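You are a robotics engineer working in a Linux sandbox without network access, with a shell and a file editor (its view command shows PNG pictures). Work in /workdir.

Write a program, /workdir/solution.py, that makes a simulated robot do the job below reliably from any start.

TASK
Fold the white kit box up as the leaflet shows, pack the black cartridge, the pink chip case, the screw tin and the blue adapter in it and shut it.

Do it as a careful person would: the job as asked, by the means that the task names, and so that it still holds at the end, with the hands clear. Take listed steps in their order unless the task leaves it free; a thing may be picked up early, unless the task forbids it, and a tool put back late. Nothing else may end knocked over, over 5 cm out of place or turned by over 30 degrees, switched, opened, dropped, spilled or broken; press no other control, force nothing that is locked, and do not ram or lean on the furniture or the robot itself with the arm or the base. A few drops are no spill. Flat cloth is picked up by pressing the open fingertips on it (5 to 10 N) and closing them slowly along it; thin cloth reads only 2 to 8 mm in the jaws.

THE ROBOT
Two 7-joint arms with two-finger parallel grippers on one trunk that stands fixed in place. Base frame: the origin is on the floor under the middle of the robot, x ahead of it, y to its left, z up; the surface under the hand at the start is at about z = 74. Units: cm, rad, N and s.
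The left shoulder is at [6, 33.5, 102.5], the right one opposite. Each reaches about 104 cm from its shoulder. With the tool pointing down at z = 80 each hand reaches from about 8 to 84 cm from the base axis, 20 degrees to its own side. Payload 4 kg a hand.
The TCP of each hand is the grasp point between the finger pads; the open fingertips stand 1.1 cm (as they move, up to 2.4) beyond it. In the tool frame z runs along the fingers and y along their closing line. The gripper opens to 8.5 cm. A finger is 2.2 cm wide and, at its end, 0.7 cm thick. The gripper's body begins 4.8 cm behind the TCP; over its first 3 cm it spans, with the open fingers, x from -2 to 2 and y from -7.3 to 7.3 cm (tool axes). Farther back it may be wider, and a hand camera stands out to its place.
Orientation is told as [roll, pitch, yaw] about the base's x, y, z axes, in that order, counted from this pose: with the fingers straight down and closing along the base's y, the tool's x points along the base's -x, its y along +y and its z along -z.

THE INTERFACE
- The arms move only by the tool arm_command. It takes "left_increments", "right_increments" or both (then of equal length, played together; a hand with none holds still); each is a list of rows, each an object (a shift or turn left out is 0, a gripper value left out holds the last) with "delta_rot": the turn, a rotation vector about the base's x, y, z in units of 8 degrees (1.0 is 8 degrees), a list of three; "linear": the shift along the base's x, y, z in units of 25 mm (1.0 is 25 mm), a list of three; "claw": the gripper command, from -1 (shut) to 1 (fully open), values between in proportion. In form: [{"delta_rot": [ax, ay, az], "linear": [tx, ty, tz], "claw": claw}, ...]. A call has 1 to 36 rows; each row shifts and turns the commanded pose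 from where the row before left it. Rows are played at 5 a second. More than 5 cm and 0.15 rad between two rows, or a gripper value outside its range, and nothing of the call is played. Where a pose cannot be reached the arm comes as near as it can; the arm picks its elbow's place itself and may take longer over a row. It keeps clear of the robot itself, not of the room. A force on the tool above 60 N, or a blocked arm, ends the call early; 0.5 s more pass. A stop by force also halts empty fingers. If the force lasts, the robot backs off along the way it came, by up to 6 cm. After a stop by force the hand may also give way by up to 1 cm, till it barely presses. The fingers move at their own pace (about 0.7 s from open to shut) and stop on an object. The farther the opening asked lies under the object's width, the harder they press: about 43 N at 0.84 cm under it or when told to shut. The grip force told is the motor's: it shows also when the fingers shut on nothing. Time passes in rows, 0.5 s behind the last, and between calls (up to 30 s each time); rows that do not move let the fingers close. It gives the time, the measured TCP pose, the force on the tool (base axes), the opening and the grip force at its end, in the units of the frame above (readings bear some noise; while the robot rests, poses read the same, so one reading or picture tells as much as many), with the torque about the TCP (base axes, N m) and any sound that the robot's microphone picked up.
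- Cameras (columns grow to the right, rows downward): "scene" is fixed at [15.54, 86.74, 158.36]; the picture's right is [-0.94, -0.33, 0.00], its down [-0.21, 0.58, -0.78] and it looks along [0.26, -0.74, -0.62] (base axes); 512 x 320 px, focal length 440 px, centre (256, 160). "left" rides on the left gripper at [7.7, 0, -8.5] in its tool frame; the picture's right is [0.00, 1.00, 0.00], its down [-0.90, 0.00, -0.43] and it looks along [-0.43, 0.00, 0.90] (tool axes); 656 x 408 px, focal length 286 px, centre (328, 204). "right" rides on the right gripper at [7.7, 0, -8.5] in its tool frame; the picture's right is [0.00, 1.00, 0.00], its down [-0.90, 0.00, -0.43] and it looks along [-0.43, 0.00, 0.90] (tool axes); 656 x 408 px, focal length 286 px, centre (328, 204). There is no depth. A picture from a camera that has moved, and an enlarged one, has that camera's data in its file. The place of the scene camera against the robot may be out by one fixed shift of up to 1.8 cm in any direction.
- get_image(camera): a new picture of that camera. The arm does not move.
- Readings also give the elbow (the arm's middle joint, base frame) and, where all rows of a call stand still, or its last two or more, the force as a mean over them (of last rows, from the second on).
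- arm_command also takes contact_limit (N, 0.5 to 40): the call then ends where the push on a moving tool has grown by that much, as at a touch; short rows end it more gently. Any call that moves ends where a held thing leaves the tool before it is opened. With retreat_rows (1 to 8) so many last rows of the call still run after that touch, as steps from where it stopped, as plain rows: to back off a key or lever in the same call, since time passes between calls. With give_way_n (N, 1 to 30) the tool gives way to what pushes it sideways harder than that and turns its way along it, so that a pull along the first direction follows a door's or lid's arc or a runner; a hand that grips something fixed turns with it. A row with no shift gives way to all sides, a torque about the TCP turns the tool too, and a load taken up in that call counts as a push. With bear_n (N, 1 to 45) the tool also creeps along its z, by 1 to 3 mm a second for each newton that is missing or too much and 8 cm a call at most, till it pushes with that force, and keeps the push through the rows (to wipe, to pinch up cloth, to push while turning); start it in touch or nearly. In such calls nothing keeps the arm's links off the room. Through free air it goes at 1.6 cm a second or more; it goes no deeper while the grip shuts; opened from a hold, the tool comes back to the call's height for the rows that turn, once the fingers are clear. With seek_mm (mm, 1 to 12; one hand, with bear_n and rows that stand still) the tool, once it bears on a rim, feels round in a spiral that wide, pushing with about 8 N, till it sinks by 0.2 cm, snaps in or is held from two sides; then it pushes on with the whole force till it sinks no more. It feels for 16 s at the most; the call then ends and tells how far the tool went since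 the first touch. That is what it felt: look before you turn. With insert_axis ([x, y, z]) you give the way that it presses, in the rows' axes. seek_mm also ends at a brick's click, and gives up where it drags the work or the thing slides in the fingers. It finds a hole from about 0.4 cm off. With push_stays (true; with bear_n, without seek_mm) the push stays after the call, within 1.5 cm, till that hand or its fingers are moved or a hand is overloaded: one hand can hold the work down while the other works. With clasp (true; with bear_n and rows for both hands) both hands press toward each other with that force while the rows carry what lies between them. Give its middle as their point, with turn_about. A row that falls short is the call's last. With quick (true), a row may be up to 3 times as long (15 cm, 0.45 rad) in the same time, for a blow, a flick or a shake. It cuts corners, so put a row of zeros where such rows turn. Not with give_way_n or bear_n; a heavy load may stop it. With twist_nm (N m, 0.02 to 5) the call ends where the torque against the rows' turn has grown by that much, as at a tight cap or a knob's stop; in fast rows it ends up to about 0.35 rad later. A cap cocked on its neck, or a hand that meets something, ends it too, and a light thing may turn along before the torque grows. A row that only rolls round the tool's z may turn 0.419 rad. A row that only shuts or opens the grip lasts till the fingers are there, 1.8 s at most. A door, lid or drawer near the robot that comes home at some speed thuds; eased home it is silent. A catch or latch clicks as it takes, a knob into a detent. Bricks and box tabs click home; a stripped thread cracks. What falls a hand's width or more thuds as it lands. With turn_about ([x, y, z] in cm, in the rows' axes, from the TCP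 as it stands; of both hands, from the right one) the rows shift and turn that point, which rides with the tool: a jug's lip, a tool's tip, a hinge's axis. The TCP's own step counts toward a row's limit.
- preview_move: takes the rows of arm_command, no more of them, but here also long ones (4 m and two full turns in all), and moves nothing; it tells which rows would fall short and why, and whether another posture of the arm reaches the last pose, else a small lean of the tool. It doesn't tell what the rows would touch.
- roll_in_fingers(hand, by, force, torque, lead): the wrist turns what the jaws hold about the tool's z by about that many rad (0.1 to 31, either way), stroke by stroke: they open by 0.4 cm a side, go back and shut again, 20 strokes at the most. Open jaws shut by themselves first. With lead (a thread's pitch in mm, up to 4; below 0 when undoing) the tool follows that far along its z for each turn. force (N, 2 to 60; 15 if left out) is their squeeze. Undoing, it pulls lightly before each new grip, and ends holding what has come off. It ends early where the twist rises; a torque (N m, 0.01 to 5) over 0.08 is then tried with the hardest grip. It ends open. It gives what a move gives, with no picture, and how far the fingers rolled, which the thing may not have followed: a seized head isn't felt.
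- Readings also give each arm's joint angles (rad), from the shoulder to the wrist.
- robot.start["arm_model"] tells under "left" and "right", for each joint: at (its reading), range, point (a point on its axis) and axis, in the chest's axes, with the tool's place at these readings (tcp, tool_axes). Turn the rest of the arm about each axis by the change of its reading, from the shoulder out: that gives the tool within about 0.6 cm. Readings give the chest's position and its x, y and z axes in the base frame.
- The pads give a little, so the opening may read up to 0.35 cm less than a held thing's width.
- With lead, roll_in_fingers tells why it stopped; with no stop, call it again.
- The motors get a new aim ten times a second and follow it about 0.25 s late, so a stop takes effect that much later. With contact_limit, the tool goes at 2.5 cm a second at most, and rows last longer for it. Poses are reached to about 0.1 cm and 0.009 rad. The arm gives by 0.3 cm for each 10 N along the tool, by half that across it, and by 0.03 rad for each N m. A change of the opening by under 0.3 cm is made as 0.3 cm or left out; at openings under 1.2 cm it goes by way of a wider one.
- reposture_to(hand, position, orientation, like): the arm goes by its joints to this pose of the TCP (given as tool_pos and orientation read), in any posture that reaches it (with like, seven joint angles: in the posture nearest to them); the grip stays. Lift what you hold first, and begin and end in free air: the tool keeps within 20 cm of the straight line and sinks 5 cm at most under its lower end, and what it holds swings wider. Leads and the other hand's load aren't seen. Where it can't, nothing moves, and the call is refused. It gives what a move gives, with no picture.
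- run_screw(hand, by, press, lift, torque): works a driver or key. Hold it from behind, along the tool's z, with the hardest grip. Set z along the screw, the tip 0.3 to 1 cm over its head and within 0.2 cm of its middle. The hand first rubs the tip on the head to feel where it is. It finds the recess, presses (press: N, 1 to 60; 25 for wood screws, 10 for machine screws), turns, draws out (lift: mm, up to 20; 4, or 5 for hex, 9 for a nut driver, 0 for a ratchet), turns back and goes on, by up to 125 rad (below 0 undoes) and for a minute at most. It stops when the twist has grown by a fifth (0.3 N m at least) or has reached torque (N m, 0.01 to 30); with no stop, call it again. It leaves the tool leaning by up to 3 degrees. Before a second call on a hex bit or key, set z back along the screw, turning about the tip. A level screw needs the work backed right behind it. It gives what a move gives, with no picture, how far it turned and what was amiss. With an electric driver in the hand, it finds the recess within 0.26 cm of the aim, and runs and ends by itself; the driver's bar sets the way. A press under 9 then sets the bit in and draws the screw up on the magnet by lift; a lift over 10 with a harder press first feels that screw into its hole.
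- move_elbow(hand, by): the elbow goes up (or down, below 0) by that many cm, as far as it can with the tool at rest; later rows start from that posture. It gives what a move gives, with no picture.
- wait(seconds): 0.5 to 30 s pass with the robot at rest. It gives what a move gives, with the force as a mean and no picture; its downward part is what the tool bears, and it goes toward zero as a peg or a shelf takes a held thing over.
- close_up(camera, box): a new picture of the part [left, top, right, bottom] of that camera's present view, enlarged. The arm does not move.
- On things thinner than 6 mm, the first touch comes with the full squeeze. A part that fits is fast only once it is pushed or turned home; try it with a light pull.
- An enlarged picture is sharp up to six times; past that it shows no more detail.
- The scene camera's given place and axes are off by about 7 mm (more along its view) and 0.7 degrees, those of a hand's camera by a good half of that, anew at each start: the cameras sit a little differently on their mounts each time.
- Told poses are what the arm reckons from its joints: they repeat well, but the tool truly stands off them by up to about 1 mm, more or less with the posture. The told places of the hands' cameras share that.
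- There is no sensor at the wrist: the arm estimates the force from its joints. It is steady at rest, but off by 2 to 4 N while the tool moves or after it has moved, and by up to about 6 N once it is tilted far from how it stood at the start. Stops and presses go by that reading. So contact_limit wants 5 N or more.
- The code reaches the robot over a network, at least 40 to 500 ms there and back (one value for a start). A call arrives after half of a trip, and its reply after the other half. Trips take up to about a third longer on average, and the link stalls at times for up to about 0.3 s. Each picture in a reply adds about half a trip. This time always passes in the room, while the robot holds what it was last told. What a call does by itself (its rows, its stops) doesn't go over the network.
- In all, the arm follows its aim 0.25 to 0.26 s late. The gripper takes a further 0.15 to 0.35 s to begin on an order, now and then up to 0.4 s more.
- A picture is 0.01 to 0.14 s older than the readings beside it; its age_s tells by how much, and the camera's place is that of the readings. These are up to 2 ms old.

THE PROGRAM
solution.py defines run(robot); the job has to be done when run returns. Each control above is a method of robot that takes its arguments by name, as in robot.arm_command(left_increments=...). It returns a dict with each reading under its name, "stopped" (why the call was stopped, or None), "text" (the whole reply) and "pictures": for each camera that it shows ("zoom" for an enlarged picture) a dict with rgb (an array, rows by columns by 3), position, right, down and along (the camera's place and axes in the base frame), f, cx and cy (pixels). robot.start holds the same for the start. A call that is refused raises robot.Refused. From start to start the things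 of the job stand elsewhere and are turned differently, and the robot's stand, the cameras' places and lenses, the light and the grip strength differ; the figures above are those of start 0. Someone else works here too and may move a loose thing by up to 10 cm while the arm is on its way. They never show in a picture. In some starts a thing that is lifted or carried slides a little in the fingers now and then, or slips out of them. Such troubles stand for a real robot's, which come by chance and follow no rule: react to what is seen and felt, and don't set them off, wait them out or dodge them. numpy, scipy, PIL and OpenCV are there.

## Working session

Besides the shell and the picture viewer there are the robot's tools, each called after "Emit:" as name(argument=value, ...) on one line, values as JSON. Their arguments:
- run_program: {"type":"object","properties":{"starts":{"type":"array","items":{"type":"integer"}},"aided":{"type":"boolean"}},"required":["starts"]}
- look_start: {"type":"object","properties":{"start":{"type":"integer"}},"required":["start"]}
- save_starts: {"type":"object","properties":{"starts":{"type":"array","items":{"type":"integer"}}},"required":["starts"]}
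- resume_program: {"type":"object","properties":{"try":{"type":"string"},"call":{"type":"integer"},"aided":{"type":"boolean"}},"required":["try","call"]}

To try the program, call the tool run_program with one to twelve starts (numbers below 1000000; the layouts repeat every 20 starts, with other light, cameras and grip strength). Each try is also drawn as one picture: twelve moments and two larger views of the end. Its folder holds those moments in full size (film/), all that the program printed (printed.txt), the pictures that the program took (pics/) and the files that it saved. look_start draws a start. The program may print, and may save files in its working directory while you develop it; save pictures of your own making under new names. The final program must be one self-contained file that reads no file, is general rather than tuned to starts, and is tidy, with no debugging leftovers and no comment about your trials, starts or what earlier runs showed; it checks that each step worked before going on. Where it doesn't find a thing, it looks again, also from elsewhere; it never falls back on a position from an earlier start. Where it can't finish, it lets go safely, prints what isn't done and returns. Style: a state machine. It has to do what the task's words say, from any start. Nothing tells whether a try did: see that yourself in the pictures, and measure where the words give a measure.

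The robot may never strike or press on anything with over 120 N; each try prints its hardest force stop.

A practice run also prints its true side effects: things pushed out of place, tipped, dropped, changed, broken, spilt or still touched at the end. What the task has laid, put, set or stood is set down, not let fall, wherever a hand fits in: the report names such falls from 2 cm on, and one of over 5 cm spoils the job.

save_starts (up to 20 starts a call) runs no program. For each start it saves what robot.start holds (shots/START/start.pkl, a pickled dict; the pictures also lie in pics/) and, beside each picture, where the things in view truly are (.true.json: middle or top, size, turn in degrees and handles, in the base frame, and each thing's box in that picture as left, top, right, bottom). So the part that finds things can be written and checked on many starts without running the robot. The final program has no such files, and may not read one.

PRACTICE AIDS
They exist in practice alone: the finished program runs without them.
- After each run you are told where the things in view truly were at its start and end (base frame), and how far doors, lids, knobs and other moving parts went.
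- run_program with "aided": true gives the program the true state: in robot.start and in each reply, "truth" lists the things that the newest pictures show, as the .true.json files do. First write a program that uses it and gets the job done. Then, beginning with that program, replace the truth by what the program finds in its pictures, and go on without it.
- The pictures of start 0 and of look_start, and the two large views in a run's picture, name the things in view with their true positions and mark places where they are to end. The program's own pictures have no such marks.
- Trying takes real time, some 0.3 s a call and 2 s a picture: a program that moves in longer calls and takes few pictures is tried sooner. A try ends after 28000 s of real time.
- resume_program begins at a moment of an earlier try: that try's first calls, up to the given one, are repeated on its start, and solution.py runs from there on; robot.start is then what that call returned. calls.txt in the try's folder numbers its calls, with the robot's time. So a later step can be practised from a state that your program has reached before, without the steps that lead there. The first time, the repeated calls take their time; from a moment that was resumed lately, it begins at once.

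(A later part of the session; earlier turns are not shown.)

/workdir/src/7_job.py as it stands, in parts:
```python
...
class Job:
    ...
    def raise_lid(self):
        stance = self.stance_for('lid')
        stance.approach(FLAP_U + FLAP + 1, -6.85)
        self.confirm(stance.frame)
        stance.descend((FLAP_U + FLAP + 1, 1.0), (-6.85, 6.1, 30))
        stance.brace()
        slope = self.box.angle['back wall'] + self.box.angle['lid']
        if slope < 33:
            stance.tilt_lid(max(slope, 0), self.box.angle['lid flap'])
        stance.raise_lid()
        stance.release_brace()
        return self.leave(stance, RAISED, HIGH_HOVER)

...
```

```bash
cd /workdir; cat src/5_plan.py; cat build; cat src/dev.py; ls keep runs | tail -30
```

```text
# ------------------------------------------------------------------------------------ planning

HOVER = 12.0            # fingertips travel at this height while the lid is down
HIGH_HOVER = 22.0       # and at this one while it is up
ARM_ROOM = 12.0         # between the middle lines of the two arms
SWING_LEAN, PRESS_LEAN = -20.0, -30.0   # keep a hand that works on a wing clear of the flap

# A job for both hands on one line: the line's origin (u, v) and direction in the box frame, then pairs of
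# poses (distance along the line, height, lean, distance to its left, turn) of the pushing hand and of the holding one.
LINES = {'front wall': ((0, 0, 180), [((18.7, HOVER, 0), (-4.6, HOVER, 0)), ((19.5, 0, 0), (-4.6, 0, 20)),
                                      ((12, 5, 0), (-4.6, 0, 20)), ((3.2, 2, 0), (-4.6, 0, 20)),
                                      ((7, HOVER, 0), (-4.6, HOVER, 20))]),
         'lid flap': ((FLAP_U, 0, 0), [((5.6, HOVER, 0), (-9.6, HOVER, 0)), ((5.8, 0, 0), (-9.6, 0, 20)),
                                       ((0, 2, 0), (-9.6, 0, 20))]),
         'lid': ((0, 0, 0), [((31, HOVER, 0), (-8, HOVER, 0)), ((31, 0, 0), (-7.8, 4, 30)), ((15.5, 2, 35), (-7.8, 4, 30)),
                             ((15.3, 12, 25), (-7.8, 4, 30))]),
         'shutting': ((0, 0, 0), [((18, HIGH_HOVER, 0), (-9, HIGH_HOVER, 0)), ((15.4, 4, 35), (-7.8, 4, 30)),
                                  ((7.5, 5, 10), (-7, 5, 0))])}
for _side in HANDS:
    _foot = (0, SIDE[_side] * FLOOR_V, SIDE[_side] * 90)
    LINES[_side + ' side'] = (_foot, [((6.5, HOVER, 0), (-9.3, HOVER, 0)), ((6.6, 0, 0), (-9.2, 0, 25)),
                                      ((-1.5, 2, 0), (-9.2, 0, 25))])
    LINES[_side + ' ears'] = (_foot, [((4.1, HOVER, 0), (-9.3, HOVER, 0))] + [
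        ((along, z, 8, end * across), (-9.2, 0, 25)) for end in (1, -1) for along, z, across in ((3.4, 8, 10.3), (1, 1.4, 11.4),
                                                                                                 (-3.9, 1.4, 8))])
    LINES[_side + ' lid wing'] = (_foot, [((2, HIGH_HOVER, 0, -11 * SIDE[_side], 180), (-9.3, HIGH_HOVER, 0))] + [
        ((along, 13, SWING_LEAN if turn > 0 else PRESS_LEAN, -u * SIDE[_side], 180 + turn * SIDE[_side]), (-9.2, 0, 25))
        for along, u, turn in ((4, 11, -20), (2, 10, 12), (1.3, 8.7, 44), (0.2, 8, 76), (-1.2, 8, 108))])
TRAY_LINES = ('left ears', 'right ears', 'front wall')
LID_LINES = ('lid flap', 'lid', 'packing', 'shutting')
WING_LINES = ('left lid wing', 'right lid wing', 'packing')
GATES = [(-2.5, 14.5), (-2.5, -14.5), (-13.0, 0.0)]     # where a part may be lifted to go over a wall

# Areas are lists of rectangles (u from, u to, half width).
TRAY_AREA = [(-11, 13, 10.3)]
LID_AREA = [(12, 25, 12.5), (25, 29.5, 8.5)]
BLANK_AREA = [(-17.5, 13, 13.5)] + LID_AREA
SIDE_FINGER_AREA = [(-1.8, 1.8, 16.6)]
FRONT_FINGER_AREA = [(-20.3, -16, 2)]
LID_FINGER_AREA = [(5, 15, 12.5), (29, 33, 2.2)]
HAND_AREA = [(-6, 1, 18), (29, 36, 4)]      # to be kept clear of things that are not the job's


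def line_pose(box_pose, line, along, z, lean=0.0, across=0.0, facing=0.0):
    """The pose of a shut hand on a line, its camera standing out along it (or back, with facing 180)."""
    box_pose = np.asarray(box_pose, float)
    point = placed(box_pose, placed(line, (along, across, z)))
    azimuth = box_pose[..., 2] + line[2] + facing
    return np.concatenate([point, np.stack([azimuth, lean + 0 * azimuth, 0 * azimuth], -1)], -1)


def footprint(box):
    return TRAY_AREA + LID_AREA * int(box.lid_down()) if box.front_locked() else BLANK_AREA


def area_points(area, spacing=2.0):
    grids = [np.meshgrid(np.linspace(first, last, int((last - first) / spacing) + 2),
                         np.linspace(-half, half, int(2 * half / spacing) + 2)) for first, last, half in area]
    return np.concatenate([np.stack(grid, -1).reshape(-1, 2) for grid in grids])


def area_distance(area, points):
    """From points (u, v) to the nearest of an area's rectangles."""
    u, v = points[..., 0], np.abs(points[..., 1])
    return np.min([np.hypot(np.maximum(np.maximum(first - u, u - last), 0), np.maximum(v - half, 0))
                   for first, last, half in area], 0)


def part_outline(name, pose):
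    """Points round a part's top; its pose's turn is the direction of its length."""
    width, size, height = PARTS[name][0]
    ring = heading(np.arange(0, 361, 45.0))
    if name != ROUND_PART:
        ring = np.round(ring)
    return placed(pose, along_path(np.c_[ring * [size / 2, width / 2], np.full(9, height)], 1.0))


def clearance(poses, points, held=0.0):
    """Least room between these points and an upright hand that comes down into each of these poses.

    `held` is the length of a part between the fingers.
    """
    poses = np.atleast_2d(poses)[:, None]
    x, y = np.moveaxis(local(poses[..., [0, 1, 3]], points), -1, 0)
    y, half, rise = np.abs(y), poses[..., 5] / 2, points[:, 2] - poses[..., 2]
    # from which height on, x from and to, half width
    solids = [(-0.1, -FINGER, FINGER, half + 1.3), (2.8, -2, 2, half + 2.3), (5.5, -2, 2, 7.3), (10, -5.3, 10.3, 4.6)]
    solids += [(-0.7, -held / 2, held / 2, half + 0.45)] * (held > 0)
    room = [np.where(rise > z, np.maximum(np.maximum(first - x, x - last), y - wide), 99) for z, first, last, wide in solids]
    return np.min(room, (0, 2))


def upright_grips(name, part, for_packing):
    """For each way to take a part: the width gripped, and the hand's pose with its fingers wide open and less so."""
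    for offset in range(0, 360, 30 if name == ROUND_PART else 180 if for_packing else 90):
        width = PARTS[name][0][offset // 90 % 2]
        yield width, [np.r_[part[:2], GRIP_HEIGHT, part[2] + offset, 0, width + spare] for spare in (2.2, 1.3)]


def follow_part(grip, name, part):
    """A planned grip, moved to where the part is now seen."""
    turn = 0 if name == ROUND_PART else wrap(part[2] - grip[3], 90)
    return altered(grip, x=part[0], y=part[1], azimuth=grip[3] + turn)


class Planner:
    """Chooses hands, grips, ways and places by what the arms can reach and by what stands about."""

    def __init__(self, arms, box, parts, table):
        self.arms, self.box, self.parts, self.table = arms, box, parts, table

    def effort(self, box_pose, name):
        """How awkward a job is with the left hand pushing, and with the right."""
        if name == 'packing':
            poses = np.array([line_pose(box_pose, (*slot, 180), 0, 6) for _, slot in PARTS.values()])
            return np.array([sum(self.arms.strain(hand, poses).max(0) for hand in HANDS)] * 2)
        line, pairs = LINES[name]
        costs = []
        for pusher in HANDS:
            holder = OTHER[pusher]
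            poses = {pusher: np.array([line_pose(box_pose, line, *key) for key, _ in pairs]),
                     holder: np.array([line_pose(box_pose, line, *key, facing=180) for _, key in pairs])}
            crossing = (wrist_of(poses['right'][1]) - wrist_of(poses['left'][1]))[..., 1]
            costs.append(sum(self.arms.strain(hand, poses[hand]).max(0) for hand in HANDS)
                         + 2 * np.maximum(ARM_ROOM - room_between(poses).min(0), 0)
                         + 0.2 * np.maximum(40 - roll_room(pusher, poses[pusher]).min(0), 0) * ('wing' in name)
                         + 0.2 * np.maximum(crossing - 4, 0) + 0.002 * crossing)
        return np.array(costs)

    def pusher(self, name):
        return HANDS[self.effort(self.box.pose, name).argmin()]

    def awkwardness(self, hand, poses):
        return np.max(self.arms.strain(hand, poses) + 0.05 * np.maximum(35 - roll_room(hand, poses), 0))

    def in_the_way(self, name, goal, finger_area):
        """Whether a loose part lies where the box slides to its goal, or where the fingers then work."""
        box, outline = self.box, part_outline(name, self.parts[name])

        def touches(area, pose):
            return area_distance(area, local(pose[..., None, :], outline)).min(-1) < 0.1
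        slides = length(goal - box.pose) > 0
        passed = [touches(footprint(box), box.pose + share * (goal - box.pose)) & slides for share in (0.25, 0.5, 0.75, 1)]
        return np.any(passed + [touches(area, goal) for area in [finger_area] if area], 0) & (not box.holds(self.parts[name]))

    def blocking(self, goal, finger_area):
        return [name for name in self.parts if self.in_the_way(name, goal, finger_area)]

    def hemmed_in(self, name):
        """Whether the box leaves a hand no room to take this part."""
        grips = [grips[-1] for _, grips in upright_grips(name, self.parts[name], False)]
        return clearance(grips, placed(self.box.pose, self.box.points())).max() < 0.3

    def box_pose(self, lines, finger_area, shunned=None):
        """The pose nearest to the box's own in which these lines are in easy reach and have room, away from a `shunned` part."""
        box = self.box
        if not shunned and all(self.effort(box.pose, name).min() < 1 for name in lines):
            return box.pose
        steps = np.meshgrid(np.arange(-21, 12.1, 1.5), np.arange(-22, 22.1, 2.0), np.arange(-84, 84.1, 7.0))
        steps = np.stack(steps, -1).reshape(-1, 3)
        goals = box.pose + steps
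        stays = length(steps) == 0
        cost = 0.1 * length(steps[:, :2]) + 0.04 * np.abs(steps[:, 2]) - stays
        cost += 3 * sum(np.maximum(self.effort(goals, name).min(0) - 0.5 - 0.5 * stays, 0) for name in lines)
        feet = box.points()
        feet = feet[feet[:, 2] < 0.5][::6, :2]
        cost += 5 * np.maximum(self.table.front - placed(goals[:, None], feet)[..., 0].min(1), 0) * ~stays
        cost += sum((40.0 if name == shunned else 4.0) * self.in_the_way(name, goals, finger_area) for name in self.parts)
        if shunned:
            cost += 10 * np.maximum(7.5 - area_distance(TRAY_AREA, local(goals, self.parts[shunned])), 0)
        best = np.union1d(np.argsort(cost)[:1500], np.flatnonzero(stays))
        covered = [(goals[best], footprint(box) + HAND_AREA[:1 + box.lid_down()] * int(box.front_locked())),
                   (box.pose + steps[best] / 2, footprint(box))]
        cost = cost[best] + sum(0.7 * self.table.taken(placed(poses[:, None], area_points(area))).sum(1)
                                for poses, area in covered)
        cost, best = np.sort(cost)[:40], best[np.argsort(cost)[:40]]
        cost += [self.awkwardness(*self.slide(goal)[:2]) for goal in goals[best]] * ~stays[best]
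        return goals[best[cost.argmin()]]

    def slide(self, goal):
        """The hand that takes the box by a wall, its poses on the way to the goal, and its opening when shut."""
        if self.box.front_locked():
            walls, gap = [(FRONT_RIM[0], 0, 90)], 0.85
        else:
            walls, gap = [(0, SIDE[side] * FLOOR_V, 0) for side in HANDS], 0.1
        poses = np.linspace(self.box.pose, goal, 6)
        options = [(hand, line_pose(poses, wall, 0, 2.6, facing=facing)) for hand, wall, facing in product(HANDS, walls, (0, 180))]
        hand, path = min(options, key=lambda option: self.awkwardness(*option) - 0.002 * SIDE[option[0]] * option[1][0, 1])
        path[:, 5] = 3.8
        return hand, path, gap

    def obstacles(self, name):
        """Points on all that stands near a part or the box, but for that part."""
        box, things = self.box, self.table.things
        near = np.minimum(length(things[:, :2] - self.parts[name][:2]), length(things[:, :2] - box.pose[:2])) < 25
        return np.concatenate([placed(box.pose, box.points()), things[near]]
                              + [part_outline(other, part) for other, part in self.parts.items() if other != name])

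    def way(self, name, hand, grip, goals, points):
        """The best way between these points on which a held part gets low over the table to one of the goals: (cost, poses)."""
        (u, v), pose = local(self.box.pose, grip), self.box.pose
        back = 36 if self.box.lid_down() else 21
        front = -14 if self.box.front_locked() else -23
        detours = [[]] + [detour for side in (1, -1) for detour in (
            [(u, 15 * side)], [(u, 20 * side)], [(back, 19 * side)], [(front, 15 * side)],
            [(back, v), (back, 19 * side)], [(front, v), (front, 15 * side)])]
        options = []
        for goal, detour, lift in product(goals, detours, (1.0, 2.7)):
            corners = [grip[:2]] + [placed(pose, corner) for corner in detour] + [goal]
            way = np.array([altered(grip, x=x, y=y, z=grip[2] + lift) for x, y in corners])
            options.append((self.awkwardness(hand, way) + 0.02 * length(np.diff(corners, axis=0)).sum() + 0.2 * (lift - 1), way))
        best = np.inf, None
        for cost, way in sorted(options, key=lambda option: option[0]):
            if cost < best[0]:
                cost += 5 * max(0.8 - clearance(along_path(way, 2)[1:], points, PARTS[name][0][1]).min(), 0)
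                best = min(best, (cost, way), key=lambda option: option[0])
        return best

    def gates(self):
        return placed(self.box.pose, GATES)

    def grip(self, name, goals, for_packing):
        """The best way to take a part that is to go to one of these goals: (cost, hand, pose, width gripped)."""
        box, part, points = self.box, self.parts[name], self.obstacles(name)
        options = []
        for width, grips in upright_grips(name, part, for_packing):
            rooms = np.minimum(clearance(grips, points), 0.6)
            for hand, lean in product(HANDS, (0,) if for_packing else (0, -15, -30, 15)):
                grip = grips[rooms.argmax()] + [0, 0, FINGER * abs(sin(lean)), 0, lean, 0]
                cost = 10 * (0.6 - rooms.max()) + 0.1 * abs(lean) + 0.02 * max(SIDE[hand] * (box.pose[1] - part[1]), 0)
                cost += for_packing * (self.awkwardness(hand, line_pose(box.pose, (*PARTS[name][1], 180), 0, 6))
                                       + 0.001 * abs(wrap(grip[3] - box.pose[2] - 180)))
                options.append((cost, self.awkwardness(hand, grip), hand, grip, width))
        best = np.inf,
        for cost, least, hand, grip, width in sorted(options, key=lambda option: option[0] + option[1])[:10]:
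            if cost + least < best[0]:
                cost += self.way(name, hand, altered(grip, gap=width - 0.9), goals, points)[0]
                best = min(best, (cost, hand, grip, width), key=lambda option: option[0])
        return best

    def slot(self, name):
        """The part's place in the box: its own, or the nearest one with room if that is taken."""
        (width, size, _), slot = PARTS[name]
        pose = self.box.pose
        spots = slot + np.stack(np.meshgrid(np.arange(-7, 7.1, 0.25), np.arange(-8, 8.1, 0.25)), -1).reshape(-1, 2)
        spots = spots[(np.abs(spots[:, 0] - 0.3) + size / 2 < 6.2) & (np.abs(spots[:, 1]) + width / 2 < 5.6)]
        poses = np.c_[placed(pose, spots), np.tile([GRIP_HEIGHT + CARD, pose[2] + 180, 0, width], (len(spots), 1))]
        others = [part_outline(other, part) for other, part in self.parts.items() if other != name]
        room = clearance(poses, np.concatenate(others), size) if others else 1
        return poses[np.argmin(length(spots - slot) + 10 * np.maximum(0.6 - room, 0)), :2]

    def parking(self, name, goal):
        """The nearest free spot for a part, clear of the work that is still to come with the box at this goal."""
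        box, part = self.box, self.parts[name]
        offsets = np.stack(np.meshgrid(*[np.arange(-30, 30.1, 1.0)] * 2), -1).reshape(-1, 2)
        spots = part[:2] + offsets
        fingers = LID_FINGER_AREA + (SIDE_FINGER_AREA + FRONT_FINGER_AREA) * (not box.front_locked())
        room = [area_distance(footprint(box), local(pose, spots)) for pose in np.linspace(box.pose, goal, 5)]
        room += [area_distance(fingers, local(goal, spots)), spots[:, 0] - self.table.front + 1]
        room += [length(spots - pose[:2]) - 5 for other, pose in self.parts.items() if other != name]
        cost = length(offsets) + 30 * np.maximum(4.5 - np.min(room, 0), 0)
        cost += 10 * self.table.taken(spots[:, None] + area_points([(-4, 4, 4)])).sum(1)
        cost += 20 * (local(goal, spots)[:, 1] * local(box.pose, part)[1] < 0)
        cost += 10 * np.min([self.arms.strain(hand, np.c_[spots + [2, 0], np.zeros((len(spots), 4))]) for hand in HANDS], 0)
        return spots[cost.argmin()]


#!/bin/bash
# ./build final | stub | dev  [extra file]
cd /workdir
case $1 in
 final) cat src/[1-7]_*.py > solution.py;;
 stub) (cat src/[1-35-7]_*.py; echo "VERBOSE=${V:-0}; STOP=None"; cat src/stub.py src/dev.py $2) > solution.py;;
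 dev) (cat src/[1-7]_*.py; echo "VERBOSE=${V:-0}; STOP=None"; cat src/dev.py $2) > solution.py;;
esac
python3 -m py_compile solution.py && python3 -c "import solution"
# ---------------- dev logging
import pickle, time
TRUTH = {}; LOG = []; DEV = {'n': 0, 'last': {}, 'verbose': VERBOSE}
AB = {'left side':'SL','right side':'SR','left front ear':'fl','right front ear':'fr','left back ear':'bl','right back ear':'br','front wall':'F','wall top':'T','inner wall':'I','back wall':'B','lid':'L','left lid wing':'wl','right lid wing':'wr','lid flap':'fp'}
def take_truth(r):
    for t in r.get('truth') or []:
        TRUTH[t['name'].replace('white kit box', '').strip() or 'box'] = t
def changes(key='last'):
    last = DEV.setdefault(key, {}); o = ''
    for n, a in AB.items():
        if n in TRUTH and abs(TRUTH[n]['now'] - last.get(n, 0)) > 1.5:
            last[n] = TRUTH[n]['now']; o += f' {a}={last[n]:.0f}'
    for n in ['box'] + list(PARTS):
        if n in TRUTH:
            t = TRUTH[n]; q = np.r_[t['centre'], t['yaw'] / 5, t.get('tilt', 0) / 5]
            if n not in last or np.abs(q - last[n]).max() > 0.35:
                last[n] = q; o += f" {n.split()[0]}({q[0]:.1f} {q[1]:.1f} {q[2]-74:.1f} y{wrap(t['yaw']+90):.0f}" + (f" t{t['tilt']}" if t.get('tilt') else '') + ')'
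    return o
def note(*a): DEV['file'].write(' '.join(map(str, a)) + '\n'); DEV['file'].flush()
class Spy:
    def __init__(s, robot):
        s.r = robot; s.Refused = robot.Refused; s.start = robot.start
        if 'left_tool_pos' not in s.start: s.start = robot.wait(seconds=0.5)
        take_truth(robot.start); s.keep('start', s.start, {})
    def keep(s, name, r, k):
        e = {a: b for a, b in r.items() if a not in ('pictures', 'arm_model')}
        e.update(wall=time.time(), call=DEV['n'], what=name, state=DEV.get('state'), pictures={c: {a: b for a, b in p.items() if a != 'rgb'} for c, p in r.get('pictures', {}).items()})
        LOG.append(e)
    def __getattr__(s, name):
        def f(**k):
            DEV['n'] += 1
            r = getattr(s.r, name)(**k); take_truth(r); s.keep(name, r, k)
            if name == 'arm_command':
                o = f"#{DEV['n']}"; job = DEV.get('job'); P = job.box.pose if job and job.box.pose is not None else np.zeros(3)
                for h in HANDS:
                    if h + '_increments' in k:
                        ax = Rotation.from_euler('xyz', r[h + '_orientation']).as_matrix() @ TOOL_DOWN
                        p = np.array(r[h + '_tool_pos']) + ax[:, 2] * tip_beyond_tcp(r[h + '_grip_width']); q = local(P, p); F = local(P * [0, 0, 1], r[h + '_force'])
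                        o += f" {h[0].upper()}[{q[0]:.1f} {q[1]:.1f} {p[2]-74:.2f}|{F[0]:.0f} {F[1]:.0f} {r[h + '_force'][2]:.0f}" + (f"|w{r[h + '_grip_width']} {r[h + '_grip_force']:.0f}N" if r[h + '_grip_width'] > .05 else '') + (f"|j7 {np.degrees(r[h + '_joint angles'][6]):.0f}" if p[2] > 84 else '') + ']'
                ex = [l for l in r['text'].split('\n') if l and not l.startswith(('clock', 'left_', 'right_', 'chest', 'left joints', 'right joints', 'stops so far', 'truth'))]
                note(o, changes(), *(['  !', str(ex)[:300]] if ex else []))
            elif (c := changes()): note(f"#{DEV['n']} {name}", c)
            return r
        return f
def spy_eyes(job):
    eyes = job.eyes
    def report(tag, t0):
        b = job.box
        if b.pose is None: return note('   ~', tag, 'no box')
        o = f"   ~{tag} #{DEV['n']} {time.process_time()-t0:.1f}s q{DEV.get('q', 0):.2f} box({b.pose[0]:.1f} {b.pose[1]:.1f} {wrap(b.pose[2]):.1f})"
        last = DEV.setdefault('est', {})
        for n, a in AB.items():
            if abs(b.angle[n] - last.get(n, 0)) > 1.5:
                last[n] = b.angle[n]; o += f' {a}={b.angle[n]:.0f}' + (f"/{TRUTH[n]['now']:.0f}" if n in TRUTH else '')
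        for n, p in job.parts.items():
            if n in eyes.in_sight:
                if n in TRUTH:
                    e = length(p[:2] - TRUTH[n]['centre'][:2]); a = 0 if n == ROUND_PART else wrap(p[2] - TRUTH[n]['yaw'] - 90, 180)
                    if e > 0.45 or abs(a) > 6: o += f" BAD {n.split()[0]} {e:.2f} {a:.0f}"
                if n not in last or length(p[:2] - last[n]) > 0.5:
                    last[n] = p[:2].copy(); o += f" {n.split()[0]}({p[0]:.1f} {p[1]:.1f} {p[2]:.0f})"
        o += ' sight ' + ''.join(n[:2] + ',' for n in PARTS if n in eyes.in_sight)
        note(o)
    def wrapf(name):
        f = getattr(eyes, name)
        def g(*a, **k):
            t0 = time.process_time()
            LOG.append({'what': 'eyes.' + name, 'call': DEV['n'], 'args': a, 'pose': None if job.box.pose is None else job.box.pose.copy(), 'angle': dict(job.box.angle),
                        'parts': {n: p.copy() for n, p in job.parts.items()}, 'mounts': {h: m.copy() for h, m in eyes.mounts.items()}, 'wood': dict(eyes.wood)})
            try: return f(*a, **k)
            finally: report(name, t0)
        setattr(eyes, name, g)
    wrapf('look'); wrapf('survey')
    adopt, slid = eyes.adopt, eyes.has_slid
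    def adopt2(match):
        DEV['q'] = match.quality(3); return adopt(match)
    def slid2(hand, name, before):
        now = eyes.hold_picture(hand, name)
        l = cv2.matchTemplate(now, before[26:-26, 26:-26], cv2.TM_CCOEFF_NORMED)
        note('   ~slid', np.array(np.unravel_index(l.argmax(), l.shape)) - 26, f'{l.max():.2f} {l[18:-18, 18:-18].max():.2f}')
        return l.max() > l[18:-18, 18:-18].max() + 0.15
    eyes.adopt = adopt2; eyes.has_slid = slid2
def run(robot):
    DEV['file'] = open('log.txt', 'w')
    job = DEV['job'] = Job(Spy(robot))
    spy_eyes(job)
    def wrapped(name, f):
        def g():
            DEV['state'] = name
            if name != 'decide': note(f"== {name} {job.subject if isinstance(job.subject, str) else np.round(job.subject, 1) if isinstance(job.subject, np.ndarray) else job.subject and job.subject[0]} #{DEV['n']} t={job.arms.reading['clock']:.0f}")
            if STOP and STOP(job, name): raise SystemExit
            try: return f()
            except Trouble as t: note('!! ', t); raise
            finally:
                if name != 'decide' and VERBOSE: print(f"#{DEV['n']} {name}:{changes('state')}" if False else f"#{DEV['n']} {name}:{changes('st')}")
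        return g
    job.states = {n: wrapped(n, f) for n, f in job.states.items()}
    try: job.run()
    except SystemExit: pass
    finally:
        pickle.dump(LOG, open('log.pkl', 'wb')); print('calls', DEV['n'], 'clock', job.arms.reading['clock'])
071_start71
071_start75
071_start76
071_start77
071_start78
072_start80
072_start81
072_start82
072_start83
072_start84
072_start85
072_start86
072_start87
072_start88
072_start89
073_start64
074_start64
075_start64
076_start64
077_start64
078_start60
078_start61
078_start62
078_start63
078_start65
078_start66
078_start67
078_start68
078_start69
078_start70
```

```bash
cd /workdir; sed -i 's/stance.approach(FLAP_U + FLAP + 1, -6.85)$/stance.approach(FLAP_U + FLAP + 1, -6.85, self.height)/' src/7_job.py; grep -n "FLAP_U + FLAP + 1" src/7_job.py; V=0 ./build dev
```

```text
166:        stance.approach(FLAP_U + FLAP + 1, -6.85, self.height)
168:        stance.descend((FLAP_U + FLAP + 1, 1.0), (-6.85, 6.1, 30))
```

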